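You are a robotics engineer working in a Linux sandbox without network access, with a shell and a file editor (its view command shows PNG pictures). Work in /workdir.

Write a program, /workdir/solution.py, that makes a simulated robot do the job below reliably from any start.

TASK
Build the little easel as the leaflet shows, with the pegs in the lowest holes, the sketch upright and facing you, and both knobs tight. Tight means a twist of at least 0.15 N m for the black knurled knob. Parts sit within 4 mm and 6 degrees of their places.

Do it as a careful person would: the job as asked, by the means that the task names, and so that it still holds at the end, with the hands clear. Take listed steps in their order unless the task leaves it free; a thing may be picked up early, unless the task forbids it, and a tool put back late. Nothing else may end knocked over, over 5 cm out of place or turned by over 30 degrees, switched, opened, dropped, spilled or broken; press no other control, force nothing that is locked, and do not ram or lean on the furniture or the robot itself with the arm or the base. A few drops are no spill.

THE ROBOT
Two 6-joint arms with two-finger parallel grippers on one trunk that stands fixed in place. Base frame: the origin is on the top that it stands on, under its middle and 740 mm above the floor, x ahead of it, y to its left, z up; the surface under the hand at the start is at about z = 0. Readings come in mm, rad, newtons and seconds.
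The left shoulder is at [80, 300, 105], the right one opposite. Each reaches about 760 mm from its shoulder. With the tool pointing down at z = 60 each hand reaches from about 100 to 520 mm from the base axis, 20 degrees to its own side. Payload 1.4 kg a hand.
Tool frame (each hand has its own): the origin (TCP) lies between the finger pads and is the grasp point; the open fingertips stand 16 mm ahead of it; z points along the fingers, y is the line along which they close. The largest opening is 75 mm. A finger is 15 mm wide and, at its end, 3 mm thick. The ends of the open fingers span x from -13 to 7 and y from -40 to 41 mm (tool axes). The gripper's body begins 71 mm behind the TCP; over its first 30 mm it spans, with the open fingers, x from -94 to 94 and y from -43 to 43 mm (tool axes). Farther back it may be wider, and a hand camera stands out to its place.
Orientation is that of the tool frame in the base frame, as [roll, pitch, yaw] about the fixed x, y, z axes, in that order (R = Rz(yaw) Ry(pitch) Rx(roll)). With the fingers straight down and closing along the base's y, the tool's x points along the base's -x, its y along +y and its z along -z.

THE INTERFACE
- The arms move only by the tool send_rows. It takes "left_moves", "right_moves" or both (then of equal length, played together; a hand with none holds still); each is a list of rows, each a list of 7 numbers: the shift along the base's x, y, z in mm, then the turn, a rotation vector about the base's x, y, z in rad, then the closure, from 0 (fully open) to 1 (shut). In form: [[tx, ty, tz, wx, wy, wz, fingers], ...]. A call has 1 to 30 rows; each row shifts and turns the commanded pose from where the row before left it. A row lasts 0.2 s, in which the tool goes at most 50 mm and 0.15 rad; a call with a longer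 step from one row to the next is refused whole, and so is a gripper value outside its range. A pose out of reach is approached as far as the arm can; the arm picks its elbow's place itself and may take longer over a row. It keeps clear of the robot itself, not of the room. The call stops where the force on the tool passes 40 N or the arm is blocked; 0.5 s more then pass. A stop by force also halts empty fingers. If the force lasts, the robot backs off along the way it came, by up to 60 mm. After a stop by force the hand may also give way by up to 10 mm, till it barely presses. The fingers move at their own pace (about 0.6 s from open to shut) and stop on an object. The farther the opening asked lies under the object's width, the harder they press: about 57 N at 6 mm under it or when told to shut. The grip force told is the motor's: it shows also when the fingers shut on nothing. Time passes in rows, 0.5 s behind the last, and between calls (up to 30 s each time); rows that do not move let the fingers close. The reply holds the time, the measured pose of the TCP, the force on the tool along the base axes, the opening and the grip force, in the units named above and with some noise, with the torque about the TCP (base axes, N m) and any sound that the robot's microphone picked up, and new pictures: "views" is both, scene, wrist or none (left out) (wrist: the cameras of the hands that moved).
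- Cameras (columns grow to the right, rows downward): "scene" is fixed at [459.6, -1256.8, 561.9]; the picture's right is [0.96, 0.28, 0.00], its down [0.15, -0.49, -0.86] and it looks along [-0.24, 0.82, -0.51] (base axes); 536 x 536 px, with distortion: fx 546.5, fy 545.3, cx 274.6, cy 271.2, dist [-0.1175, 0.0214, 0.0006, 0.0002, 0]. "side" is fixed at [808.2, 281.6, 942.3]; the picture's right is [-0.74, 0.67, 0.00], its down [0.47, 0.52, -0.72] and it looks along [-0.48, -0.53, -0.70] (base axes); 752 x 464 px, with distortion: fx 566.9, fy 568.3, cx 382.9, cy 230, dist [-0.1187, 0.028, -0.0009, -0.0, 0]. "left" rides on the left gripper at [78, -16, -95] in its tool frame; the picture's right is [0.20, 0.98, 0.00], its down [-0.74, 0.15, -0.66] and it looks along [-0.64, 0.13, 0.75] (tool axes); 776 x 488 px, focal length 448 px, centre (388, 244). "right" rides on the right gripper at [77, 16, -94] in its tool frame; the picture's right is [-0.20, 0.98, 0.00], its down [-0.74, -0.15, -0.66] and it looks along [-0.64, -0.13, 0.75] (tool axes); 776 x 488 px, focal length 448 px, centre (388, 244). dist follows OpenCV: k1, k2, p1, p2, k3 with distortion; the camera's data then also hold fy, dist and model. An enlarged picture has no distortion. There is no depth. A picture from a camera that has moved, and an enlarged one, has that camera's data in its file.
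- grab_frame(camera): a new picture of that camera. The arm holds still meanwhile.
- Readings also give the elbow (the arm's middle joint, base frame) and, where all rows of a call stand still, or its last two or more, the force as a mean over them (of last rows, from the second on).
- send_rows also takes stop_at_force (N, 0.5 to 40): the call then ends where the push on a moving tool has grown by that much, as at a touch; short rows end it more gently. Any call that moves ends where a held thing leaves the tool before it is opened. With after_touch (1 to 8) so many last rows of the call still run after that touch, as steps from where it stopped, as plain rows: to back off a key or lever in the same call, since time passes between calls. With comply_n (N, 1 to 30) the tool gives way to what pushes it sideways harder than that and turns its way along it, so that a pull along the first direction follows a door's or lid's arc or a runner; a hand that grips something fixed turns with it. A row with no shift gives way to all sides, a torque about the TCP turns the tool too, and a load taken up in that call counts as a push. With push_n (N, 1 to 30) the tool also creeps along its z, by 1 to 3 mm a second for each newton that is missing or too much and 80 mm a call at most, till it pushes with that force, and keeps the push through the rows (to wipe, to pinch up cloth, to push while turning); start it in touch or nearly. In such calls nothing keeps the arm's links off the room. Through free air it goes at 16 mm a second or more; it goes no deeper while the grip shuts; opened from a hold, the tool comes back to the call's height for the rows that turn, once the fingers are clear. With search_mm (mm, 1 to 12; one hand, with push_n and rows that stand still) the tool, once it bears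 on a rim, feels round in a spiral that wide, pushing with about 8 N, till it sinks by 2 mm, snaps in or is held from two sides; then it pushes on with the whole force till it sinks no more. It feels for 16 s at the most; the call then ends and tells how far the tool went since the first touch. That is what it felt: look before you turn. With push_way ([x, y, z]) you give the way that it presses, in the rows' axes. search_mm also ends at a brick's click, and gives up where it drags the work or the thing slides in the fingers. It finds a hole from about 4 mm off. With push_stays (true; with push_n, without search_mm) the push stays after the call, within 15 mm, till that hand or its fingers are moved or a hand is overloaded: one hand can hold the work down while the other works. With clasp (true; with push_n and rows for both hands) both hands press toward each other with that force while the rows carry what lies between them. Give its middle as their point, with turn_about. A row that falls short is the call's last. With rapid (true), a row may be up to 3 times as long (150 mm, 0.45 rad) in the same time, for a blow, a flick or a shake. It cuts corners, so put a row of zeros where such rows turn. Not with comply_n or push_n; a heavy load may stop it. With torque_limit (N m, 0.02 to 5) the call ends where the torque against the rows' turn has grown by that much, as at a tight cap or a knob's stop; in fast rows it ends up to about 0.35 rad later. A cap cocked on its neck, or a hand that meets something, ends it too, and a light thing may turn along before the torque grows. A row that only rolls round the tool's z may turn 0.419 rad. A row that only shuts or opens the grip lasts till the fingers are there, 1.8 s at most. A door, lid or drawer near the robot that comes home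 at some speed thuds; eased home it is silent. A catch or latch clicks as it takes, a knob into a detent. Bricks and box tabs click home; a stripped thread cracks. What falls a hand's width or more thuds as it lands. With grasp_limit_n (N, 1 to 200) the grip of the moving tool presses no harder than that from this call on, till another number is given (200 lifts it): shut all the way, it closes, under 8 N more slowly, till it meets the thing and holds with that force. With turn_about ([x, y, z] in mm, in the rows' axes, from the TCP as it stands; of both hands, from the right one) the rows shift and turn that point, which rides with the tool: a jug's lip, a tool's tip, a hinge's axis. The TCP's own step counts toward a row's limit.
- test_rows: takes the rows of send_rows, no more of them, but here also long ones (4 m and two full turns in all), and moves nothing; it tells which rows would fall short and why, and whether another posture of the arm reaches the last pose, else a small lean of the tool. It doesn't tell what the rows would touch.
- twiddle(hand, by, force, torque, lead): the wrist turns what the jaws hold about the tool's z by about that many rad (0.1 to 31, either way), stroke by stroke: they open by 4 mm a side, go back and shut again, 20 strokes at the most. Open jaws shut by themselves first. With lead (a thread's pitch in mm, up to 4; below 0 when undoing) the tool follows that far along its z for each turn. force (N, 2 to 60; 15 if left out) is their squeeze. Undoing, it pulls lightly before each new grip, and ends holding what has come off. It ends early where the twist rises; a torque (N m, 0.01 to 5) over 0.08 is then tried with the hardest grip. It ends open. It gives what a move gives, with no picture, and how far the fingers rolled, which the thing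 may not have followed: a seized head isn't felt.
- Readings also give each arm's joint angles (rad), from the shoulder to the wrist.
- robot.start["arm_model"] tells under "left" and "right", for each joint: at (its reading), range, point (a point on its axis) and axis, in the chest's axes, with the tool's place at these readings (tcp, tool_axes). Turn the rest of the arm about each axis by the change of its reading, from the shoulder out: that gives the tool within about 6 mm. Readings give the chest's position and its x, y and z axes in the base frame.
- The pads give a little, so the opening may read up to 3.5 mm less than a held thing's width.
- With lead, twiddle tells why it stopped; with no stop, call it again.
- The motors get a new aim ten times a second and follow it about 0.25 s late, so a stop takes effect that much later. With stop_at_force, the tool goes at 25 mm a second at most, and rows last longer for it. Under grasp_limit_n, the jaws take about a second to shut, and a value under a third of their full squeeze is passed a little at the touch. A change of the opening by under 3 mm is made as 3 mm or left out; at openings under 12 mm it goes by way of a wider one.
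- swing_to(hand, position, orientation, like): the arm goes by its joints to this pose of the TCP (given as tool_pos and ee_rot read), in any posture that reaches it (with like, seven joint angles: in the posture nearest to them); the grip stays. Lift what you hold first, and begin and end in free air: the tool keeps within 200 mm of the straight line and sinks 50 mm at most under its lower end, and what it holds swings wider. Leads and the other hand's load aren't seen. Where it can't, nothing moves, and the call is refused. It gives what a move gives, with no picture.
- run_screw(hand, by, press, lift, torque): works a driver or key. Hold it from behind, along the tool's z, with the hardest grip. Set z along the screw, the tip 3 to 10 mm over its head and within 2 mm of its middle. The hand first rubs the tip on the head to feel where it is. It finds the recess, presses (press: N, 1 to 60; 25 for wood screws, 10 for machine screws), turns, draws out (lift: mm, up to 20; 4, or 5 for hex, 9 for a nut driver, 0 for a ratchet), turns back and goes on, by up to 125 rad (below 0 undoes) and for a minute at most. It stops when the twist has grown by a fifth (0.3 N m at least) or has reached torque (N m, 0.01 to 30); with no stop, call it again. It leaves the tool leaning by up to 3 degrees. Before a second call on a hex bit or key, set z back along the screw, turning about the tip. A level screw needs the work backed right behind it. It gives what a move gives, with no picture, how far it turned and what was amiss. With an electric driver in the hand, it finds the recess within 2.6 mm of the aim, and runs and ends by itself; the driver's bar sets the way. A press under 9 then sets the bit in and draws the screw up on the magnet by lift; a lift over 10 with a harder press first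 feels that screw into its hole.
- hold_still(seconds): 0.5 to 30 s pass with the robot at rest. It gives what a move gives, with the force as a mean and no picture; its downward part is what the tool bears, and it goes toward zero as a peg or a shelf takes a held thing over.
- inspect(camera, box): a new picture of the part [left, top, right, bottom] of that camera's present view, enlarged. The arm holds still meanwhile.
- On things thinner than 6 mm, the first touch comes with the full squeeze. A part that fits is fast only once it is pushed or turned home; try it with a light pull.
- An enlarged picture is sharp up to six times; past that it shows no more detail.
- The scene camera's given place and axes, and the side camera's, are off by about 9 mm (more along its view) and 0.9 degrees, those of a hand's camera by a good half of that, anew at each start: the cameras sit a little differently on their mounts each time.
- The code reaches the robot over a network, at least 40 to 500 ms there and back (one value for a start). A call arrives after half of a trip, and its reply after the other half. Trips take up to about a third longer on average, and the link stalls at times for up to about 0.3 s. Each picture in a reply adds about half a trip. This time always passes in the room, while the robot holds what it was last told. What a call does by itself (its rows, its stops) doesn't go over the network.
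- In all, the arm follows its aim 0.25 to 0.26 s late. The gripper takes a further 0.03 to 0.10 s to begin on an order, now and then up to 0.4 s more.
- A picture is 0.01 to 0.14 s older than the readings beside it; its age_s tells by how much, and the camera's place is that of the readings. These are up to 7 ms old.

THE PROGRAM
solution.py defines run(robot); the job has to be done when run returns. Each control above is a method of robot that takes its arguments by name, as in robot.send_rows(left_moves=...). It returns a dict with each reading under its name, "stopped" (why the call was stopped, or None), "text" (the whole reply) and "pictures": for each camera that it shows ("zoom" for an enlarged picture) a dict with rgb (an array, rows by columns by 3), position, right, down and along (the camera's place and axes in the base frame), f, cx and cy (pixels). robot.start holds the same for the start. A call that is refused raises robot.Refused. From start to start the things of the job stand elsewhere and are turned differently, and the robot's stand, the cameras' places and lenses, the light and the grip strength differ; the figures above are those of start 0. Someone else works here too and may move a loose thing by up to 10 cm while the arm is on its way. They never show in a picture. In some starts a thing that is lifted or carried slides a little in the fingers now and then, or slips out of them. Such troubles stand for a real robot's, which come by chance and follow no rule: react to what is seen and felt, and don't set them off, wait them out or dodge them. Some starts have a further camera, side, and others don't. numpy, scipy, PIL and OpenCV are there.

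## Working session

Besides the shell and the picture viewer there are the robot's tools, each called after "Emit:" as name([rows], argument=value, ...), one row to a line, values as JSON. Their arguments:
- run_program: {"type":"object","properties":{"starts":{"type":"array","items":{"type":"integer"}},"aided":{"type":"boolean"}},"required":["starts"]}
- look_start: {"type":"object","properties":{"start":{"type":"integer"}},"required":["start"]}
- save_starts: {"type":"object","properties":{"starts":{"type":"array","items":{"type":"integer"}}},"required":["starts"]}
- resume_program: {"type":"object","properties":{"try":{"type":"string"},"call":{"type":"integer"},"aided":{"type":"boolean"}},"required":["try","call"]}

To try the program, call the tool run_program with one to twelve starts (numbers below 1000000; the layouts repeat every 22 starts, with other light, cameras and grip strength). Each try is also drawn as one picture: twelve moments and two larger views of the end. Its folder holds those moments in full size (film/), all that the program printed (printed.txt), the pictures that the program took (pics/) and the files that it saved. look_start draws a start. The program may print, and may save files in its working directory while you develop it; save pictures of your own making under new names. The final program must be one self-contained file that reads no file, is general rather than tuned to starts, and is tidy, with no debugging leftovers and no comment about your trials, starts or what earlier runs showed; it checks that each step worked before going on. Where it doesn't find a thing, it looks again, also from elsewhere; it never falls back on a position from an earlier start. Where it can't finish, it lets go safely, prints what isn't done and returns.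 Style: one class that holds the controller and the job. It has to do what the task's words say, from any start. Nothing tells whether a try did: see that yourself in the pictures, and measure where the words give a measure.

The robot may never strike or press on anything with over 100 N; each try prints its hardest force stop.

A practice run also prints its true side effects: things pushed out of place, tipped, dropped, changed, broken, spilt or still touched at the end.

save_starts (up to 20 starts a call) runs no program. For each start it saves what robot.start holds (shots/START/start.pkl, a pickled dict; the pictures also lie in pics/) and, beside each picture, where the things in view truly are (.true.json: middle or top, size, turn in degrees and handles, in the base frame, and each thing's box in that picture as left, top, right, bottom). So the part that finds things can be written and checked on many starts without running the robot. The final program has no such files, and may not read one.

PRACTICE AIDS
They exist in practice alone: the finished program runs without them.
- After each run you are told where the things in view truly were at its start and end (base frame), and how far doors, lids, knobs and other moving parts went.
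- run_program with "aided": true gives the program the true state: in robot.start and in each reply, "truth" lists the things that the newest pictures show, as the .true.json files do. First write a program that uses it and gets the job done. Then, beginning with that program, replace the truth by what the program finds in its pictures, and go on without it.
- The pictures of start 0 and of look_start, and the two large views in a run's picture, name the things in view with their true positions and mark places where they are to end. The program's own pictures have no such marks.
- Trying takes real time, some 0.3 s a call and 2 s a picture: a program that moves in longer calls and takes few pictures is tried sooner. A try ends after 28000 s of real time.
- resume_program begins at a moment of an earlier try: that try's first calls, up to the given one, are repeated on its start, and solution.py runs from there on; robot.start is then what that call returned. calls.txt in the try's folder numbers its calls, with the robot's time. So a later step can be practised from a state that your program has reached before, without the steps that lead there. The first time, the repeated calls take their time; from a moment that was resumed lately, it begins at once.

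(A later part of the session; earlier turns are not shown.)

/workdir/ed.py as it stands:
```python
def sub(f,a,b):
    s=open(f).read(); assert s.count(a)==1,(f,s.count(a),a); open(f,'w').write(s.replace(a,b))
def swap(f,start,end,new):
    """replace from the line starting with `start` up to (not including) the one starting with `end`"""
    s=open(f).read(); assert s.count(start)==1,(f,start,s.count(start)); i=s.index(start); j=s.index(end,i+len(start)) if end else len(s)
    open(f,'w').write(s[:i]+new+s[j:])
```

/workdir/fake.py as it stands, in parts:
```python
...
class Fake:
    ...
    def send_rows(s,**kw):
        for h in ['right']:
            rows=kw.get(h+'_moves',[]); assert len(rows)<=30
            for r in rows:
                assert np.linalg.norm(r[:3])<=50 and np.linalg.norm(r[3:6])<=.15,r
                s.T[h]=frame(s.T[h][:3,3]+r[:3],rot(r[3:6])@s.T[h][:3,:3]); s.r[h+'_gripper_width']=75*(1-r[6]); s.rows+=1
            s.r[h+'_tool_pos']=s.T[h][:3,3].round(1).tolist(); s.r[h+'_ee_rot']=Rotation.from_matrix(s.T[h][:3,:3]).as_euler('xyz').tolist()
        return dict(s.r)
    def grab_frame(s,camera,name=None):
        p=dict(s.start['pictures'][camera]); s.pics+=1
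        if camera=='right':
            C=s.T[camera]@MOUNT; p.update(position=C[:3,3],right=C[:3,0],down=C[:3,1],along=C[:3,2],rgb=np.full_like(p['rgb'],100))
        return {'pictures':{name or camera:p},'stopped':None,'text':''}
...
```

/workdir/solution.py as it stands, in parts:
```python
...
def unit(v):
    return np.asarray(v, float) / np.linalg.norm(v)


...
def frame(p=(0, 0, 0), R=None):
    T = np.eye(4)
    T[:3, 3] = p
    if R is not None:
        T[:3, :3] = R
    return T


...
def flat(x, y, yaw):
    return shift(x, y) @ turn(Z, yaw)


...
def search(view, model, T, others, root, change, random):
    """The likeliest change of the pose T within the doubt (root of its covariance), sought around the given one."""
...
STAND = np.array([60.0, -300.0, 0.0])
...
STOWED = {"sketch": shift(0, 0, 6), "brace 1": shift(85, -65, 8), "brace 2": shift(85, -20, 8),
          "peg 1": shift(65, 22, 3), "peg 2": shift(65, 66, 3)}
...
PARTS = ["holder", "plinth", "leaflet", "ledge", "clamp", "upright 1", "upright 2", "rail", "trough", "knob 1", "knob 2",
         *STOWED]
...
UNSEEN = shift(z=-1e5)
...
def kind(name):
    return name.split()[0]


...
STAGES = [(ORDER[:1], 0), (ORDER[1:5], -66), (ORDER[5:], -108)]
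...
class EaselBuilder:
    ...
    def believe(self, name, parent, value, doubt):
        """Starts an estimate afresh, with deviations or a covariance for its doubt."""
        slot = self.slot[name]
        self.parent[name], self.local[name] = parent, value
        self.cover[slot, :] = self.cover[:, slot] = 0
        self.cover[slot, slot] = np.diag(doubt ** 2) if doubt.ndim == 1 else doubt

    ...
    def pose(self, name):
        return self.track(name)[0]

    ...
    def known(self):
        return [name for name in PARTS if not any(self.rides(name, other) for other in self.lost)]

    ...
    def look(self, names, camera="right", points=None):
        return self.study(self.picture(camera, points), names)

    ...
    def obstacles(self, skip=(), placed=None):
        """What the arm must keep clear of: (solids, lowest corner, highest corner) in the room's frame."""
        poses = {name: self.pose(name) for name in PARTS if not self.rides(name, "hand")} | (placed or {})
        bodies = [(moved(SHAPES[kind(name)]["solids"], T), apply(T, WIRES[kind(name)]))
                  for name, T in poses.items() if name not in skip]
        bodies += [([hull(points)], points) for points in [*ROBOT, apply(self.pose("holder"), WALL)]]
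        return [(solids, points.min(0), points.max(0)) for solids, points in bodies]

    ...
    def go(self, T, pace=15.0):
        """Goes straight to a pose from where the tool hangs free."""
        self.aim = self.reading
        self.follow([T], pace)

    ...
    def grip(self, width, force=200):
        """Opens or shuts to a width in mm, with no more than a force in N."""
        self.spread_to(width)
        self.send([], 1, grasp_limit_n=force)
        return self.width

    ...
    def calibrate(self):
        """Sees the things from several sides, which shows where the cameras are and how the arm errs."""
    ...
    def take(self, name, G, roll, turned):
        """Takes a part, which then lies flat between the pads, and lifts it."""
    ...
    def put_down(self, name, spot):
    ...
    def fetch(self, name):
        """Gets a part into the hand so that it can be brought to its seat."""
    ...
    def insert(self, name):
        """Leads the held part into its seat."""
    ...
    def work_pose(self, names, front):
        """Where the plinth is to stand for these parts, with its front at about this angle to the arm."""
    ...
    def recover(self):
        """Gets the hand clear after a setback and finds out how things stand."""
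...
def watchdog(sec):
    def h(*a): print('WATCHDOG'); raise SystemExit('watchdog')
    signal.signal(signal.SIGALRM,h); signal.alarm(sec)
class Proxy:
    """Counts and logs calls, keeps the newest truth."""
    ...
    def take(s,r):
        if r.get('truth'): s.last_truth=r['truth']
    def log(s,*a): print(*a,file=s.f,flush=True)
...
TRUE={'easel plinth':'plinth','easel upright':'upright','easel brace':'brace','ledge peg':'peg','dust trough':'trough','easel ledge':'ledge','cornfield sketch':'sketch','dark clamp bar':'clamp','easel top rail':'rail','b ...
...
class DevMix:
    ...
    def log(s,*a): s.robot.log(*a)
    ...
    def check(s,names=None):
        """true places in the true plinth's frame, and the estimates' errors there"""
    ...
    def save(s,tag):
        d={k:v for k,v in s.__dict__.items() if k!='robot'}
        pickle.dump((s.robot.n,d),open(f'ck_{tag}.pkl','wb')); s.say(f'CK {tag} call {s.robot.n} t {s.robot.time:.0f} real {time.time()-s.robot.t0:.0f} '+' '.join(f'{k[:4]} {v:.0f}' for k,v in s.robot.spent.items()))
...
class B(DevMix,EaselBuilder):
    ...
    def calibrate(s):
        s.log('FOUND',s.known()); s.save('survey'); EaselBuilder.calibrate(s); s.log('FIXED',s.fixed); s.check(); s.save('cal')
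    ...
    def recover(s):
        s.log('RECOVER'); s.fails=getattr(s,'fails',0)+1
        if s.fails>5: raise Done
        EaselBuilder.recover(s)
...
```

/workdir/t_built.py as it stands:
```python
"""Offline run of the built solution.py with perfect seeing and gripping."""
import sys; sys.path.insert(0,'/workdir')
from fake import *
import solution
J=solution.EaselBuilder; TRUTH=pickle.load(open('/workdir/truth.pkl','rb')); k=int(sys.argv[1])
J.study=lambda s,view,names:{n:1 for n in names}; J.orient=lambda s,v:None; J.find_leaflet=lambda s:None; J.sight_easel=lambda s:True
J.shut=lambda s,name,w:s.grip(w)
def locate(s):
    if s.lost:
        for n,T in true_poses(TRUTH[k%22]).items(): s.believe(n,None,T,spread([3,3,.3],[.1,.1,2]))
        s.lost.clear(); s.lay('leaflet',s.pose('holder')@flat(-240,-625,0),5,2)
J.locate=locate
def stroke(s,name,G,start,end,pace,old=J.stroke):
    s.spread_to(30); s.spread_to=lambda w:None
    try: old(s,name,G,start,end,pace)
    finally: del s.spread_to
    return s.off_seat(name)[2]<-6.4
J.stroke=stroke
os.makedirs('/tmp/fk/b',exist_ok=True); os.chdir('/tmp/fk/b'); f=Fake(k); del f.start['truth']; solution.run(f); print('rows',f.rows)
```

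View /workdir/m.png

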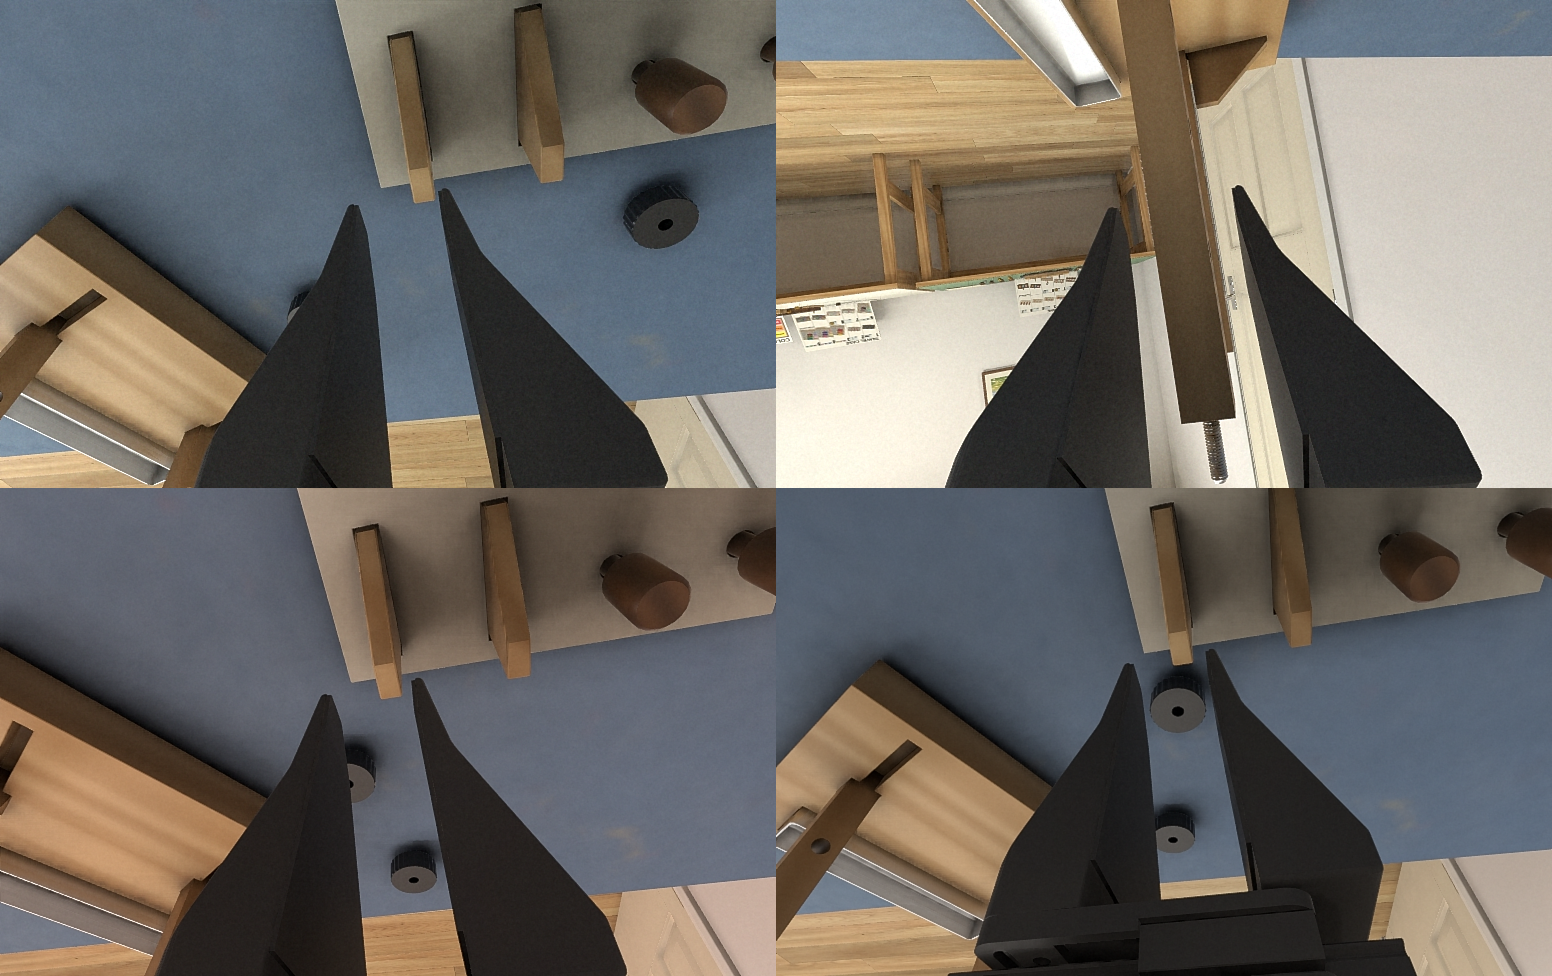

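```bash
cd /workdir && export OMP_NUM_THREADS=1 && cat /tmp/fk06.txt; cat > drop_hook.py <<'E'

PLANS=[['brace 1','peg 1','knob 1','brace 2'],['peg 2','brace 2','upright 1','peg 1'],['upright 2','knob 2','peg 1','sketch'],['brace 1','peg 2','trough','rail']]
class D(B):
    def seat_strain(s,name,G,cost,plinth):
        if getattr(s,'virtual',None) is not None: plinth=s.virtual
        return B.seat_strain(s,name,G,cost,plinth)
def run(robot):
    watchdog(1300)
    b=D(Proxy(robot))
    def tell(*a):
        e=sys.exc_info()[1]; where=[x.name for x in traceback.extract_tb(e.__traceback__)][1:] if e else ''
        print(f'#{b.robot.n}',*a,*where); b.log('SAY',*a,where)
    globals()['tell']=tell
    here=int(re.search(r'start(\d+)',os.getcwd()).group(1)) if re.search(r'start(\d+)',os.getcwd()) else int(abs(robot.start['right_tool_pos'][2])*10)
    plan=PLANS[here%4]; rng=np.random.default_rng(here); tell(os.getcwd(),plan)
    b.robot.send_rows(left_moves=[[0.0]*6+[1.0]])
    b.locate(); b.calibrate()
    for name in plan:
        if time.time()-b.robot.t0>950: break
        b.log('STEP drop',name); b.current=name
        names,front=next(st for st in STAGES if name in st[0])
        try:
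            b.virtual=None; b.virtual=flat(*b.work_pose(names[names.index(name):],front))
            *hold,b.spot=b.plan(name); b.take(name,*hold)
            k=rng.integers(3); aside=unit(np.r_[b.pose('plinth')[:2,3]-b.pose(name)[:2,3],0])*[0,20,45][k]+Z*[0,25,45][k]
            b.go(frame(aside)@b.pose('hand')); b.grip(b.width+4); b.grip(0); tell('dropped',name,aside.round(),b.pose(name)[:3,3].round())
        except (Setback,Failure) as e: tell('PRE',e); continue
        for attempt in range(3):
            try:
                b.recover(); b.robot.grab_frame(camera='scene'); b.check([name]); tell('FOUND',name,b.parent[name],b.pose(name)[:3].round(1).tolist()); b.save('found'+name.replace(' ',''))
                b.fetch(name); b.retrying=False; b.look(b.known()); b.check([name]); tell('FETCHED',name,b.width); b.put_down(name,b.origin) if name not in STOWED or b.origin[2,3]<10 and abs(b.origin[2,2])<.5 or kind(name)=='brace' and b.origin[2,3]<3 else b.put_down(name,b.origin)
                break
            except (Setback,ValueError) as e: tell('setback',e)
            except Failure as e:
                tell('FAILURE',e); b.save('lost'+name.replace(' ','')); b.robot.grab_frame(camera='scene')
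                tell([(t['name'],t['centre'],t['tilt'],t['yaw']) for t in b.robot.last_truth if TRUE.get(t['name'])==kind(name)])
                for n in list(b.lost):
                    del b.lost[n]; b.believe(n,None,UNSEEN,np.ones(6))
                break
    print('calls',b.robot.n,'t %.0f'%b.robot.time,'real %.0f'%(time.time()-b.robot.t0))
E
cp solution.py /tmp/solution_v5dev.py; python3 build.py dev && (echo "import re"; cat drop_hook.py) >> solution.py && cat > t_hook.py <<'E'
import sys; sys.path.insert(0,'/workdir')
src=open('/workdir/t_built.py').read().replace("del f.start['truth']; ","").replace("solution.run(f)","solution.DevMix.check=lambda s,n=None:None; solution.run(f)")
exec(src)
E
timeout 200 python3 t_hook.py 0 2>&1 | tail -30
```

```text
2312 lines
#0 /tmp/fk/b ['brace 1', 'peg 2', 'trough', 'rail']
#9 PRE there is no room to turn the easel work_pose
#9 PRE there is no room to turn the easel work_pose
#9 PRE there is no room to turn the easel work_pose
#9 PRE there is no room to turn the easel work_pose
calls 9 t 0 real 12
rows 40
```

```bash
cd /workdir && export OMP_NUM_THREADS=1 && python3 - <<'E'
from ed import sub
sub('drop_hook.py','''        if getattr(s,'virtual',None) is not None: plinth=s.virtual
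        return B.seat_strain(s,name,G,cost,plinth)''','''        s.obstacles=lambda skip,placed:B.obstacles(s,[n for n in PARTS if n not in placed],placed)
        try: return B.seat_strain(s,name,G,cost,s.virtual)
        finally: del s.obstacles''')
sub('drop_hook.py',"b.virtual=None; b.virtual=flat(*b.work_pose(names[names.index(name):],front))","b.virtual=flat(STAND[0]+340,STAND[1],front)")
E
python3 build.py dev && (echo "import re"; cat drop_hook.py) >> solution.py; timeout 200 python3 t_hook.py 0 2>&1 | tail -30; cat /tmp/fk06.txt
```

```text
2312 lines
#0 /tmp/fk/b ['brace 1', 'peg 2', 'trough', 'rail']
#19 dropped brace 1 [0. 0. 0.] [265. -95.  48.]
#31 FOUND brace 1 None [[1.0, 0.0, 0.0, 265.0], [0.0, 1.0, 0.0, -95.0], [0.0, 0.0, 1.0, 8.0]]
#49 FETCHED brace 1 8.000000000000002
#67 dropped peg 2 [  3. -45.  45.] [248.  -9.  88.]
#79 FOUND peg 2 None [[-0.3, -1.0, 0.0, 245.0], [1.0, -0.3, -0.0, 36.0], [0.0, 0.0, 1.0, 3.0]]
#88 FETCHED peg 2 18.0
#106 dropped trough [-20.   3.  25.] [ 389. -302.   65.]
#117 FOUND trough None [[1.0, 0.1, 0.0, 409.0], [-0.1, 1.0, 0.0, -305.0], [0.0, 0.0, 1.0, 0.0]]
#125 FETCHED trough 34.0
#142 dropped rail [-12.  43.  45.] [ 364. -642.   85.]
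#153 FOUND rail None [[1.0, 0.3, 0.0, 376.0], [-0.3, 1.0, 0.0, -685.0], [0.0, 0.0, 1.0, 0.0]]
#161 FETCHED rail 26.0
calls 167 t 0 real 33
rows 639
```

Emit:
run_program(starts=[0,1,2,3], aided=true)

```text
start 0: the program ran to its end; ended at 590 s after 284 calls; force stops 0; side effects: none; picture: runs/032_start0/film.png
truly, at the start (base frame, mm): easel plinth middle [273.0, -285.0, 14.0], turned 92.0 degrees; easel upright middle [326.0, -451.0, 9.0], turned 82.0 degrees; easel brace middle [240.0, -95.0, 31.0], turned 90.0 degrees; ledge peg middle [245.0, -8.0, 31.0], turned 90.0 degrees; easel upright middle [334.0, -513.0, 9.0], turned 88.0 degrees; easel brace middle [240.0, -50.0, 31.0], turned 90.0 degrees; ledge peg middle [245.0, 36.0, 31.0], turned 90.0 degrees; dust trough middle [409.0, -305.0, 8.0], turned 84.0 degrees; easel ledge middle [186.0, -681.0, 12.0], turned 86.0 degrees; cornfield sketch middle [180.0, -30.0, 56.0], turned 90.0 degrees; dark clamp bar middle [284.0, -648.0, 10.0], turned 88.0 degrees; easel top rail middle [376.0, -685.0, 7.0], turned 75.0 degrees; black knurled knob middle [374.0, -96.0, 8.0], turned 114.0 degrees; black knurled knob middle [312.0, -52.0, 8.0], turned 95.0 degrees
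truly, at the end (base frame, mm): easel plinth middle [273.0, -285.0, 14.0], turned 92.0 degrees; easel upright middle [326.0, -451.0, 9.0], turned 82.0 degrees; easel brace middle [457.0, -47.0, 23.0], turned 140.0 degrees; ledge peg middle [246.0, -26.0, 48.0], turned 89.0 degrees; easel upright middle [334.0, -513.0, 9.0], turned 88.0 degrees; easel brace middle [240.0, -50.0, 31.0], turned 90.0 degrees; ledge peg middle [245.0, 36.0, 31.0], turned 90.0 degrees; dust trough middle [409.0, -305.0, 8.0], turned 84.0 degrees; easel ledge middle [186.0, -681.0, 12.0], turned 86.0 degrees; cornfield sketch middle [180.0, -30.0, 56.0], turned 90.0 degrees; dark clamp bar middle [284.0, -648.0, 10.0], turned 88.0 degrees; easel top rail middle [376.0, -685.0, 7.0], turned 75.0 degrees; black knurled knob middle [374.0, -96.0, 8.0], turned 114.0 degrees; black knurled knob middle [312.0, -52.0, 8.0], turned 95.0 degrees
#0 /workdir/runs/032_start0 ['brace 1', 'peg 1', 'knob 1', 'brace 2']
#75 dropped brace 1 [ -0. -45.  45.] [ 263. -136.   91.]
#88 FOUND brace 1 None [[1.0, 0.0, 0.2, 262.9], [0.2, -0.0, -1.0, -123.7], [-0.0, 1.0, -0.0, 4.1]]
#131 FETCHED brace 1 7.0
#151 dropped peg 1 [  1. -20.  25.] [244. -24.  69.]
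solution.py:404: RuntimeWarning: Mean of empty slice.
  scores = [sum(values[index[:, None] + np.round(points @ turn(Z, -degrees)[:2, :2] / cell).astype(int) @ stride].mean(1) / 2
  ret = um.true_divide(
#178 FOUND peg 1 None [[0.5, -0.9, 0.0, 231.2], [0.9, 0.5, -0.0, -29.1], [0.0, 0.0, 1.0, 3.6]]
#180 setback the peg 1 is not where it was fetch take reach expect lose
#206 FOUND peg 1 None [[0.5, -0.9, 0.0, 234.5], [0.9, 0.5, 0.0, 16.7], [-0.0, 0.0, 1.0, 4.0]]
#208 setback the peg 1 is not where it was fetch take reach expect lose
#283 FAILURE nowhere to be seen: peg 1 recover recover locate
#284 [('ledge peg', [246.0, -26.0, 48.0], 0, 89.0), ('ledge peg', [245.0, 36.0, 31.0], 0, 90.0)] recover recover locate
calls 284 t 588 real 1060

start 1: the program ran to its end; ended at 767 s after 305 calls; force stops 0; side effects: none; picture: runs/032_start1/film.png
truly, at the start (base frame, mm): easel plinth middle [247.0, -231.0, 14.0], turned 80.0 degrees; easel upright middle [350.0, -399.0, 9.0], turned 88.0 degrees; easel brace middle [290.0, -45.0, 31.0], turned 90.0 degrees; ledge peg middle [295.0, 42.0, 31.0], turned 90.0 degrees; easel upright middle [331.0, -449.0, 9.0], turned 95.0 degrees; easel brace middle [290.0, 0.0, 31.0], turned 90.0 degrees; ledge peg middle [295.0, 86.0, 31.0], turned 90.0 degrees; dust trough middle [426.0, -212.0, 8.0], turned 116.0 degrees; easel ledge middle [245.0, -591.0, 12.0], turned 85.0 degrees; cornfield sketch middle [230.0, 20.0, 56.0], turned 90.0 degrees; dark clamp bar middle [329.0, -591.0, 10.0], turned 83.0 degrees; easel top rail middle [497.0, -587.0, 7.0], turned 91.0 degrees; black knurled knob middle [407.0, -79.0, 8.0], turned 62.0 degrees; black knurled knob middle [485.0, -59.0, 8.0], turned 120.0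 degrees
truly, at the end (base frame, mm): easel plinth middle [247.0, -231.0, 14.0], turned 80.0 degrees; easel upright middle [350.0, -399.0, 9.0], turned 88.0 degrees; easel brace middle [290.0, -45.0, 31.0], turned 90.0 degrees; ledge peg middle [358.0, 75.0, 9.0], turned 6.0 degrees; easel upright middle [310.0, -460.0, 9.0], turned -104.0 degrees; easel brace middle [365.0, -316.0, 23.0], turned 153.0 degrees; ledge peg middle [230.0, 156.0, 9.0], turned 34.0 degrees; dust trough middle [426.0, -212.0, 8.0], turned 116.0 degrees; easel ledge middle [245.0, -591.0, 12.0], turned 85.0 degrees; cornfield sketch middle [230.0, 20.0, 56.0], turned 90.0 degrees; dark clamp bar middle [329.0, -591.0, 10.0], turned 83.0 degrees; easel top rail middle [497.0, -587.0, 7.0], turned 91.0 degrees; black knurled knob middle [407.0, -79.0, 8.0], turned 62.0 degrees; black knurled knob middle [485.0, -59.0, 8.0], turned 120.0 degrees
#0 /workdir/runs/032_start1 ['peg 2', 'brace 2', 'upright 1', 'peg 1']
#39 dropped peg 2 [ -3. -20.  25.] [284.  70.  71.]
solution.py:404: RuntimeWarning: Mean of empty slice.
  scores = [sum(values[index[:, None] + np.round(points @ turn(Z, -degrees)[:2, :2] / cell).astype(int) @ stride].mean(1) / 2
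  ret = um.true_divide(
#114 FAILURE nowhere to be seen: peg 2 recover recover locate
#115 [('ledge peg', [295.0, 42.0, 31.0], 0, 90.0), ('ledge peg', [230.0, 156.0, 9.0], 90, 34.0)] recover recover locate
#125 dropped brace 2 [ -6. -19.  25.] [302. -14.  72.]
#142 FOUND brace 2 None [[1.0, -0.0, 0.0, 303.4], [0.0, 1.0, -0.0, 3.2], [-0.0, 0.0, 1.0, 7.8]]
#165 FETCHED brace 2 7.0
#182 dropped upright 1 [-32.  32.  45.] [ 411. -407.   93.]
#196 FOUND upright 1 None [[0.2, -0.0, -1.0, 416.9], [1.0, 0.0, 0.2, -480.6], [0.0, -1.0, 0.0, 8.7]]
#196 setback no grasp on the upright 1 suits fetch plan
#207 FOUND upright 1 None [[0.2, -0.0, -1.0, 416.8], [1.0, 0.0, 0.2, -480.6], [0.0, -1.0, 0.0, 8.7]]
#207 setback no grasp on the upright 1 suits fetch plan
#218 FOUND upright 1 None [[0.2, -0.0, -1.0, 416.8], [1.0, 0.0, 0.2, -480.5], [0.0, -1.0, 0.0, 8.7]]
#218 setback no grasp on the upright 1 suits fetch plan
#229 dropped peg 1 [ -9. -44.  45.] [278.   2.  87.]
#304 FAILURE nowhere to be seen: peg 1 recover recover locate
#305 [('ledge peg', [358.0, 75.0, 9.0], 90, 6.0), ('ledge peg', [230.0, 156.0, 9.0], 90, 34.0)] recover recover locate
calls 305 t 764 real 1283

start 2: the program ran to its end; ended at 431 s after 209 calls; force stops 1, the hardest at 44 N; side effects: easel sketch is still touched; picture: runs/032_start2/film.png
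truly, at the start (base frame, mm): easel plinth middle [255.0, -225.0, 14.0], turned 66.0 degrees; easel upright middle [362.0, -390.0, 9.0], turned 98.0 degrees; easel brace middle [290.0, -45.0, 31.0], turned 90.0 degrees; ledge peg middle [295.0, 42.0, 31.0], turned 90.0 degrees; easel upright middle [383.0, -450.0, 9.0], turned 90.0 degrees; easel brace middle [290.0, 0.0, 31.0], turned 90.0 degrees; ledge peg middle [295.0, 86.0, 31.0], turned 90.0 degrees; dust trough middle [433.0, -274.0, 8.0], turned 117.0 degrees; easel ledge middle [187.0, -601.0, 12.0], turned 98.0 degrees; cornfield sketch middle [230.0, 20.0, 56.0], turned 90.0 degrees; dark clamp bar middle [290.0, -632.0, 10.0], turned 105.0 degrees; easel top rail middle [420.0, -623.0, 7.0], turned 115.0 degrees; black knurled knob middle [407.0, -125.0, 8.0], turned 112.0 degrees; black knurled knob middle [464.0, -11.0, 8.0], turned 80.0 degrees
truly, at the end (base frame, mm): easel plinth middle [255.0, -225.0, 14.0], turned 66.0 degrees; easel upright middle [326.0, -367.0, 9.0], turned 98.0 degrees; easel brace middle [290.0, -45.0, 31.0], turned 90.0 degrees; ledge peg middle [295.0, 42.0, 31.0], turned 101.0 degrees; easel upright middle [383.0, -450.0, 9.0], turned 90.0 degrees; easel brace middle [290.0, 0.0, 31.0], turned 90.0 degrees; ledge peg middle [295.0, 86.0, 31.0], turned 90.0 degrees; dust trough middle [433.0, -274.0, 8.0], turned 117.0 degrees; easel ledge middle [187.0, -601.0, 12.0], turned 98.0 degrees; cornfield sketch middle [226.0, 15.0, 70.0], turned 90.0 degrees; dark clamp bar middle [290.0, -632.0, 10.0], turned 105.0 degrees; easel top rail middle [420.0, -623.0, 7.0], turned 115.0 degrees; black knurled knob middle [404.0, -124.0, 8.0], turned 114.0 degrees; black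 knurled knob middle [464.0, -11.0, 8.0], turned 80.0 degrees
#0 /workdir/runs/032_start2 ['upright 2', 'knob 2', 'peg 1', 'sketch']
#49 dropped upright 2 [-37.  25.  45.] [ 431. -349.   93.]
#64 FOUND upright 2 None [[-0.0, -0.1, -1.0, 433.1], [-0.0, 1.0, -0.1, -350.7], [1.0, 0.0, -0.0, 9.1]]
#74 FETCHED upright 2 17.4
#94 dropped knob 2 [0. 0. 0.] [ 398. -125.   39.]
#109 FOUND knob 2 None [[0.9, -0.5, 0.0, 397.3], [0.5, 0.9, 0.0, -124.8], [-0.0, -0.0, 1.0, 0.1]]
#119 FETCHED knob 2 28.5
#136 dropped peg 1 [0. 0. 0.] [288.  43.  41.]
#151 FOUND peg 1 None [[0.5, -0.9, -0.0, 286.9], [0.9, 0.5, -0.0, 41.3], [0.0, -0.0, 1.0, 3.3]]
#159 FETCHED peg 1 16.6
#178 dropped sketch [0. 0. 0.] [223.  22.  43.]
#193 FOUND sketch None [[1.0, 0.0, 0.0, 216.1], [-0.0, 1.0, -0.0, 18.5], [-0.0, 0.0, 1.0, 6.1]]
#202 FETCHED sketch 5.2
calls 209 t 430 real 708

start 3: the program ran to its end; ended at 586 s after 239 calls; force stops 0; side effects: none; picture: runs/032_start3/film.png
truly, at the start (base frame, mm): easel plinth middle [271.0, -272.0, 14.0], turned 86.0 degrees; easel upright middle [173.0, -431.0, 9.0], turned 84.0 degrees; easel brace middle [240.0, -95.0, 31.0], turned 90.0 degrees; ledge peg middle [245.0, -8.0, 31.0], turned 90.0 degrees; easel upright middle [349.0, -513.0, 9.0], turned 88.0 degrees; easel brace middle [240.0, -50.0, 31.0], turned 90.0 degrees; ledge peg middle [245.0, 36.0, 31.0], turned 90.0 degrees; dust trough middle [397.0, -308.0, 8.0], turned 84.0 degrees; easel ledge middle [104.0, -640.0, 12.0], turned 76.0 degrees; cornfield sketch middle [180.0, -30.0, 56.0], turned 90.0 degrees; dark clamp bar middle [257.0, -654.0, 10.0], turned 121.0 degrees; easel top rail middle [380.0, -665.0, 7.0], turned 97.0 degrees; black knurled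 knob middle [405.0, -119.0, 8.0], turned 118.0 degrees; black knurled knob middle [447.0, -43.0, 8.0], turned 101.0 degrees
truly, at the end (base frame, mm): easel plinth middle [271.0, -272.0, 14.0], turned 86.0 degrees; easel upright middle [173.0, -431.0, 9.0], turned 84.0 degrees; easel brace middle [248.0, -136.0, 23.0], turned 91.0 degrees; ledge peg middle [245.0, -8.0, 31.0], turned 90.0 degrees; easel upright middle [349.0, -513.0, 9.0], turned 88.0 degrees; easel brace middle [240.0, -50.0, 31.0], turned 90.0 degrees; ledge peg middle [250.0, 41.0, 40.0], turned 80.0 degrees; dust trough middle [397.0, -308.0, 8.0], turned 84.0 degrees; easel ledge middle [104.0, -640.0, 12.0], turned 76.0 degrees; cornfield sketch middle [180.0, -29.0, 56.0], turned 90.0 degrees; dark clamp bar middle [257.0, -654.0, 10.0], turned 121.0 degrees; easel top rail middle [380.0, -665.0, 7.0], turned 97.0 degrees; black knurled knob middle [405.0, -119.0, 8.0], turned 118.0 degrees; black knurled knob middle [447.0, -43.0, 8.0], turned 101.0 degrees
#0 /workdir/runs/032_start3 ['brace 1', 'peg 2', 'trough', 'rail']
#79 dropped brace 1 [ -1. -45.  45.] [ 273. -137.   90.]
#92 FOUND brace 1 None [[1.0, 0.0, 0.0, 271.2], [-0.0, 1.0, 0.0, -93.2], [-0.0, -0.0, 1.0, 8.0]]
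#99 setback the fingers missed the brace 1 fetch take shut
#112 FOUND brace 1 None [[1.0, 0.0, 0.0, 273.0], [-0.0, 1.0, 0.0, -142.1], [-0.0, -0.0, 1.0, 8.0]]
#116 setback the brace 1 is not where it was fetch take reach expect lose
#132 FOUND brace 1 None [[1.0, 0.0, 0.0, 275.8], [-0.0, 1.0, 0.0, -144.9], [-0.0, -0.0, 1.0, 7.9]]
#142 FETCHED brace 1 7.0
#163 dropped peg 2 [0. 0. 0.] [254.  39.  41.]
solution.py:404: RuntimeWarning: Mean of empty slice.
  scores = [sum(values[index[:, None] + np.round(points @ turn(Z, -degrees)[:2, :2] / cell).astype(int) @ stride].mean(1) / 2
  ret = um.true_divide(
#238 FAILURE nowhere to be seen: peg 2 recover recover locate
#239 [('ledge peg', [245.0, -8.0, 31.0], 0, 90.0), ('ledge peg', [250.0, 41.0, 40.0], 19, 80.0)] recover recover locate
calls 239 t 583 real 958
```

```bash
cd /workdir && cp /tmp/solution_v5dev.py solution.py; cat /tmp/fk06.txt; ls runs/032_start1/pics | head -8; cat runs/032_start1/pics/$(ls runs/032_start1/pics | grep json | sed -n 8p); for s in 0 1 3; do grep -n "dropped\|FOUND\|FAILURE\|grab_frame {'camera': 'right" runs/032_start$s/log.txt | cut -d: -f2 | cut -c1-22 | awk '{printf "%s %s|", $1,($2=="grab_frame"?"":$2)}'; echo; done; ls runs/032_start1/*.pkl; sed -n '/^def shape/,/^def [a-z_]*(/p' geo.py; cat t_b.py
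```

```text
#693 setback: there is no room to turn the easel face_robot face_robot best_shove
start 6 rows 4333 pics 286 cpu 98
start 0 rows 4021 pics 279 cpu 94
000_left.json
000_left.png
000_right.json
000_right.png
000_scene.json
000_scene.png
000_side.json
000_side.png
{"position": [324.1, -215.9, 486.7], "right": [0.889, -0.4436, 0.1136], "down": [-0.4105, -0.8819, -0.2318], "along": [0.203, 0.1595, -0.9661], "f": 448.3, "cx": 388.0, "cy": 244.0, "age_s": 0.104}#3 |#6 |#8 |#10 |#12 |#14 |#16 |#18 |#20 |#22 |#24 |#26 |#28 |#30 |#32 |#34 |#36 |#38 |#40 |#42 |#44 |#46 |#48 |#50 |#52 |#54 |FOUND ['holder',|#58 |#60 |#62 |#65 |#67 |#69 |SAY dropped|#79 |#81 |#85 |SAY FOUND|#90 |#92 |#98 |#104 |#108 |#110 |#117 |#122 |#125 |#127 |#131 |#133 |#138 |#141 |#143 |SAY dropped|#156 |#158 |#160 |#162 |#164 |#167 |#171 |#175 |SAY FOUND|#180 |#185 |#187 |#189 |#191 |#193 |#195 |#199 |#203 |SAY FOUND|#208 |#213 |#215 |#217 |#219 |#221 |#223 |#225 |#227 |#229 |#231 |#233 |#235 |#237 |#239 |#241 |#243 |#245 |#247 |#249 |#251 |#253 |#255 |#257 |#259 |#261 |#263 |#265 |#267 |#269 |#271 |#273 |#275 |#277 |#279 |#281 |#283 |SAY FAILURE|
#3 |#6 |#8 |#10 |#12 |#14 |#16 |FOUND ['holder',|#20 |#22 |#24 |#27 |#30 |#32 |SAY dropped|#44 |#46 |#48 |#50 |#52 |#54 |#56 |#58 |#60 |#62 |#64 |#66 |#68 |#70 |#72 |#74 |#76 |#78 |#80 |#82 |#84 |#86 |#88 |#90 |#92 |#94 |#96 |#98 |#100 |#102 |#104 |#106 |#108 |#110 |#112 |#114 |SAY FAILURE|#117 |#119 |SAY dropped|#129 |#131 |#133 |#135 |#139 |SAY FOUND|#144 |#146 |#153 |#158 |#160 |#165 |#167 |#171 |#174 |#176 |SAY dropped|#186 |#189 |#193 |SAY FOUND|#200 |#204 |SAY FOUND|#211 |#215 |SAY FOUND|#221 |#223 |SAY dropped|#234 |#236 |#238 |#240 |#242 |#244 |#246 |#248 |#250 |#252 |#254 |#256 |#258 |#260 |#262 |#264 |#266 |#268 |#270 |#272 |#274 |#276 |#278 |#280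 |#282 |#284 |#286 |#288 |#290 |#292 |#294 |#296 |#298 |#300 |#302 |#304 |SAY FAILURE|
#3 |#5 |#7 |#10 |#12 |#14 |#16 |#18 |#20 |#22 |#24 |#26 |#28 |#30 |#32 |#34 |#36 |#38 |#40 |#42 |#44 |#46 |#48 |#50 |#52 |#54 |#56 |#58 |FOUND ['holder',|#62 |#64 |#66 |#69 |#71 |#73 |SAY dropped|#83 |#85 |#89 |SAY FOUND|#94 |#96 |#104 |#109 |SAY FOUND|#114 |#116 |#121 |#123 |#125 |#129 |SAY FOUND|#134 |#136 |#142 |#144 |#149 |#153 |#155 |SAY dropped|#168 |#170 |#172 |#174 |#176 |#178 |#180 |#182 |#184 |#186 |#188 |#190 |#192 |#194 |#196 |#198 |#200 |#202 |#204 |#206 |#208 |#210 |#212 |#214 |#216 |#218 |#220 |#222 |#224 |#226 |#228 |#230 |#232 |#234 |#236 |#238 |SAY FAILURE|
runs/032_start1/ck_cal.pkl
runs/032_start1/ck_foundbrace2.pkl
runs/032_start1/ck_foundupright1.pkl
runs/032_start1/ck_lostpeg1.pkl
runs/032_start1/ck_lostpeg2.pkl
runs/032_start1/ck_survey.pkl
runs/032_start1/raw.pkl
def shape(*pieces):
    whole = {key: [item for piece in pieces for item in piece.get(key, [])] for key in ("edges", "rods", "solids")}
    return whole | {"body": pieces[0].get("body", {"rods": [], "solids": []} | pieces[0])}


def placed(model, T):
from show import *
import glob,pickle
def rawl(run):
    out=[]
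    with open(f'/workdir/runs/{run}/raw.pkl','rb') as f:
        while f.peek(1): out.append(pickle.load(f))
    return out
calls=[r[0] for r in rawl('031_start73') if r[1]!='send_rows']
fs=sorted(glob.glob('runs/031_start73/pics/*.png'),key=lambda f:int(f.split('/')[-1].split('_')[0]))[-len(calls):]
m=dict(zip(calls,fs)); ns=(1097,1098,1099,1121,1122,1123)
grid([cv2.resize(cv2.imread(m[n])[:,:,::-1],(520,400)) for n in ns],3,labels=[str(n) for n in ns])
```

```bash
cd /workdir && sed -n '1,/^FOUND/p' runs/032_start0/log.txt | grep -v "  see \|TEXT\|orient\| r [0-9]*r " | cut -c1-110 | head -150
```

```text
SAY /workdir/runs/032_start0 ['brace 1', 'peg 1', 'knob 1', 'brace 2'] 
#3 grab_frame {'camera': 'right'}
   glance holder [224. -60.] 0.0 0.86 1.0
   glance holder [228. -96.] 0.0 0.51 0.98
   glance holder [216. -12.] 66.0 0.48 1.0
   body holder 0.94 54 1.0
   turns [0.94 0.49]
   glance plinth [492. -56.] -28.64910140835281 0.15 0.86
   glance plinth [ 508. -392.] -40.649101408352806 0.11 0.53
   glance plinth [492. -92.] -16.64910140835281 0.1 0.79
   glance ledge [504. -60.] -4.649101408352808 0.37 1.0
   glance ledge [ 508. -232.] -4.649101408352808 0.37 1.0
   glance ledge [504. -96.] -4.649101408352808 0.35 1.0
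   glance clamp [ 224. -204.] -88.6491014083528 0.17 0.54
   glance clamp [ 224. -240.] 7.350898591647192 0.15 0.45
   glance clamp [ 212. -224.] 31.35089859164719 0.0 0.53
   glance upright 1 [ 500. -224.] -88.6491014083528 0.47 1.0
   glance upright 1 [ 500. -188.] -88.6491014083528 0.47 1.0
   glance upright 1 [ 500. -152.] -88.6491014083528 0.47 1.0
   glance upright 2 [ 500. -224.] -88.6491014083528 0.47 1.0
   glance upright 2 [ 500. -188.] -88.6491014083528 0.47 1.0
   glance upright 2 [ 500. -152.] -88.6491014083528 0.47 1.0
   glance rail [ 504. -224.] 1.3508985916471918 0.45 1.0
   glance rail [ 504. -188.] 1.3508985916471918 0.45 1.0
   glance rail [ 504. -152.] 1.3508985916471918 0.45 1.0
   glance trough [496. 152.] 1.3508985916471918 0.51 0.96
   glance trough [496. 116.] 1.3508985916471918 0.46 1.0
   glance trough [44. -8.] 7.350898591647192 0.38 0.55
   body trough 0.06 31 0.55
   glance knob 1 [312. -48.] -58.649101408352806 1.0 1.0
   glance knob 1 [372. -84.] -58.649101408352806 0.67 0.82
   glance knob 1 [  88. -212.] 31.35089859164719 0.64 0.73
   body knob 1 0.96 24 1.0
   turns [0.97 0.97]
   glance knob 2 [376. -84.] -46.63581612838149 0.67 0.73
   glance knob 2 [  88. -212.] 55.36418387161851 0.65 0.75
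   glance knob 2 [ 96. 200.] -16.635816128381492 0.55 0.75
   body knob 2 1.0 10 0.73
   turns [1. 1.]
   body knob 2 0.62 13 0.75
   turns [0.47 0.47]
   body knob 2 0.23 13 0.75
#4 grab_frame {'camera': 'scene'}
#5 grab_frame {'camera': 'side'}
#6 grab_frame {'camera': 'right'}
   leaflet scene [  15.63 -712.79] 1.11 1.0
#8 grab_frame {'camera': 'right'}
   glance plinth [ 268. -280.] 1.4920973469253922 0.5 0.63
   glance plinth [ 296. -252.] -88.50790265307461 0.46 0.66
   glance plinth [ 244. -252.] -34.50790265307461 0.38 0.88
   body plinth 0.98 44 0.63
   turns [0.99 0.59]
   glance ledge [492.  24.] 1.4908445718458827 0.41 1.0
   glance ledge [492. -12.] -4.509155428154117 0.39 0.95
   glance ledge [496. -56.] 1.4908445718458827 0.36 0.82
   glance clamp [492.  92.] 7.490844571845883 0.18 0.66
   glance clamp [492.  44.] 7.490844571845883 0.13 1.0
   glance clamp [476.  76.] 25.490844571845884 0.0 0.81
   glance upright 1 [484.  36.] -88.50915542815412 0.46 0.93
   glance upright 1 [484.   0.] -88.50915542815412 0.44 0.9
   glance upright 1 [492. -44.] -82.50915542815412 0.39 0.89
   glance upright 2 [484.  36.] -88.50915542815412 0.46 0.93
   glance upright 2 [484.   0.] -88.50915542815412 0.44 0.9
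   glance upright 2 [492. -44.] -82.50915542815412 0.39 0.89
   glance rail [488.  36.] 1.4908445718458827 0.46 1.0
   glance rail [488.   0.] 1.4908445718458827 0.45 1.0
   glance rail [492. -36.] 1.4908445718458827 0.41 0.85
   glance trough [360. -84.] 55.490844571845884 0.27 0.92
   glance trough [ 232. -108.] 79.49084457184588 0.26 0.66
   glance trough [488. 136.] -88.50915542815412 0.23 0.53
   glance knob 2 [368. -88.] -88.50915542815412 1.0 1.0
   glance knob 2 [  92. -300.] -16.509155428154116 0.6 0.87
   glance knob 2 [  92. -244.] 1.4908445718458827 0.48 0.67
   body knob 2 1.0 24 1.0
   turns [1. 1.]
#10 grab_frame {'camera': 'right'}
   glance ledge [ 492. -308.] -5.5928976091234235 0.43 0.93
   glance ledge [ 492. -272.] -5.5928976091234235 0.37 0.78
   glance ledge [ 496. -428.] -5.5928976091234235 0.37 1.0
   glance clamp [ 384. -988.] 84.40710239087657 0.61 1.0
   glance clamp [ 420. -992.] 84.40710239087657 0.51 1.0
   glance clamp [ 348. -992.] -89.59289760912343 0.4 1.0
   glance upright 1 [ 332. -448.] -5.5928976091234235 0.89 1.0
   glance upright 1 [ 296. -444.] -5.5928976091234235 0.76 1.0
   glance upright 1 [ 348. -508.] 0.4071023908765761 0.7 0.89
   body upright 1 1.0 51 1.0
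   turns [0.99 0.67]
   glance upright 2 [ 348. -508.] 0.4810683238779697 0.66 0.88
   glance upright 2 [ 312. -504.] -5.518931676122031 0.59 0.97
   glance upright 2 [ 488. -296.] -89.51893167612204 0.54 0.92
   body upright 2 1.0 40 0.88
   turns [1.   0.65]
   glance rail [ 364. -512.] -89.51893167612204 0.61 0.86
   glance rail [ 328. -508.] -89.51893167612204 0.54 0.82
   glance rail [ 492. -292.] 0.4810683238779697 0.52 0.96
   body rail 0.93 28 0.86
   turns [0.78 0.78]
   body rail 0.83 29 0.82
   turns [0.81 0.81]
   glance trough [ 404. -300.] -5.518931676122031 0.99 1.0
   glance trough [ 400. -336.] -5.518931676122031 0.76 1.0
   glance trough [ 408. -260.] -5.518931676122031 0.62 1.0
   body trough 0.74 53 1.0
   turns [0.74 0.74]
   body trough 0.45 49 1.0
   body trough 0.43 58 1.0
#12 grab_frame {'camera': 'right'}
   glance ledge [ 368. -676.] -11.201023374394667 0.59 1.0
   glance ledge [ 492. -188.] -5.201023374394667 0.44 0.95
   glance ledge [ 380. -628.] -11.201023374394667 0.41 1.0
   glance clamp [ 368. -984.] 84.79897662560533 0.4 0.54
   glance clamp [ 284. -652.] 0.7989766256053321 0.4 0.63
   glance clamp [ 280. -700.] -5.201023374394667 0.36 0.72
   body clamp 0.38 21 0.54
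   body clamp 0.71 17 0.63
   turns [0.8  0.71]
   glance upright 2 [ 372. -692.] 72.79897662560533 0.71 1.0
   glance upright 2 [ 376. -656.] 78.79897662560533 0.6 1.0
   glance upright 2 [ 360. -728.] 72.79897662560533 0.49 1.0
   body upright 2 0.35 51 1.0
   glance rail [ 376. -676.] -11.201023374394667 0.86 1.0
   glance rail [ 368. -712.] -11.201023374394667 0.66 1.0
   glance rail [ 388. -628.] -11.201023374394667 0.62 1.0
   body rail 0.73 45 1.0
   turns [0.8 0.8]
   body rail 0.56 45 1.0
   body rail 0.44 45 1.0
   glance trough [ 404. -296.] -5.201023374394667 0.99 1.0
   glance trough [ 400. -332.] -5.201023374394667 0.78 1.0
   glance trough [ 408. -256.] -5.201023374394667 0.63 1.0
   body trough 0.98 51 1.0
   turns [0.98 0.98]
#14 grab_frame {'camera': 'right'}
   glance ledge [ 272. -648.] -0.9739942943437722 0.72 0.95
   glance ledge [ 276. -592.] -6.973994294343772 0.59 1.0
   glance ledge [ 268. -684.] -6.973994294343772 0.58 0.82
   body ledge 0.6 35 0.95
   body ledge 0.39 33 0.82
   glance clamp [ 272. -648.] -0.9739942943437722 0.88 0.98
   glance clamp [ 272. -684.] -6.973994294343772 0.61 0.82
   glance clamp [ 276. -584.] -0.9739942943437722 0.55 1.0
   body clamp 1.0 33 0.98
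   turns [1.   0.91]
   glance upright 2 [ 336. -516.] -0.9731692571143197 0.89 1.0
   glance upright 2 [ 356. -708.] 71.02683074288568 0.74 1.0
   glance upright 2 [ 296. -512.] -0.9731692571143197 0.69 1.0
   body upright 2 1.0 57 1.0
   turns [1.   0.71]
   glance rail [ 364. -692.] -18.97542368206936 0.86 1.0
   glance rail [ 488. -536.] 5.024576317930643 0.62 0.86
```

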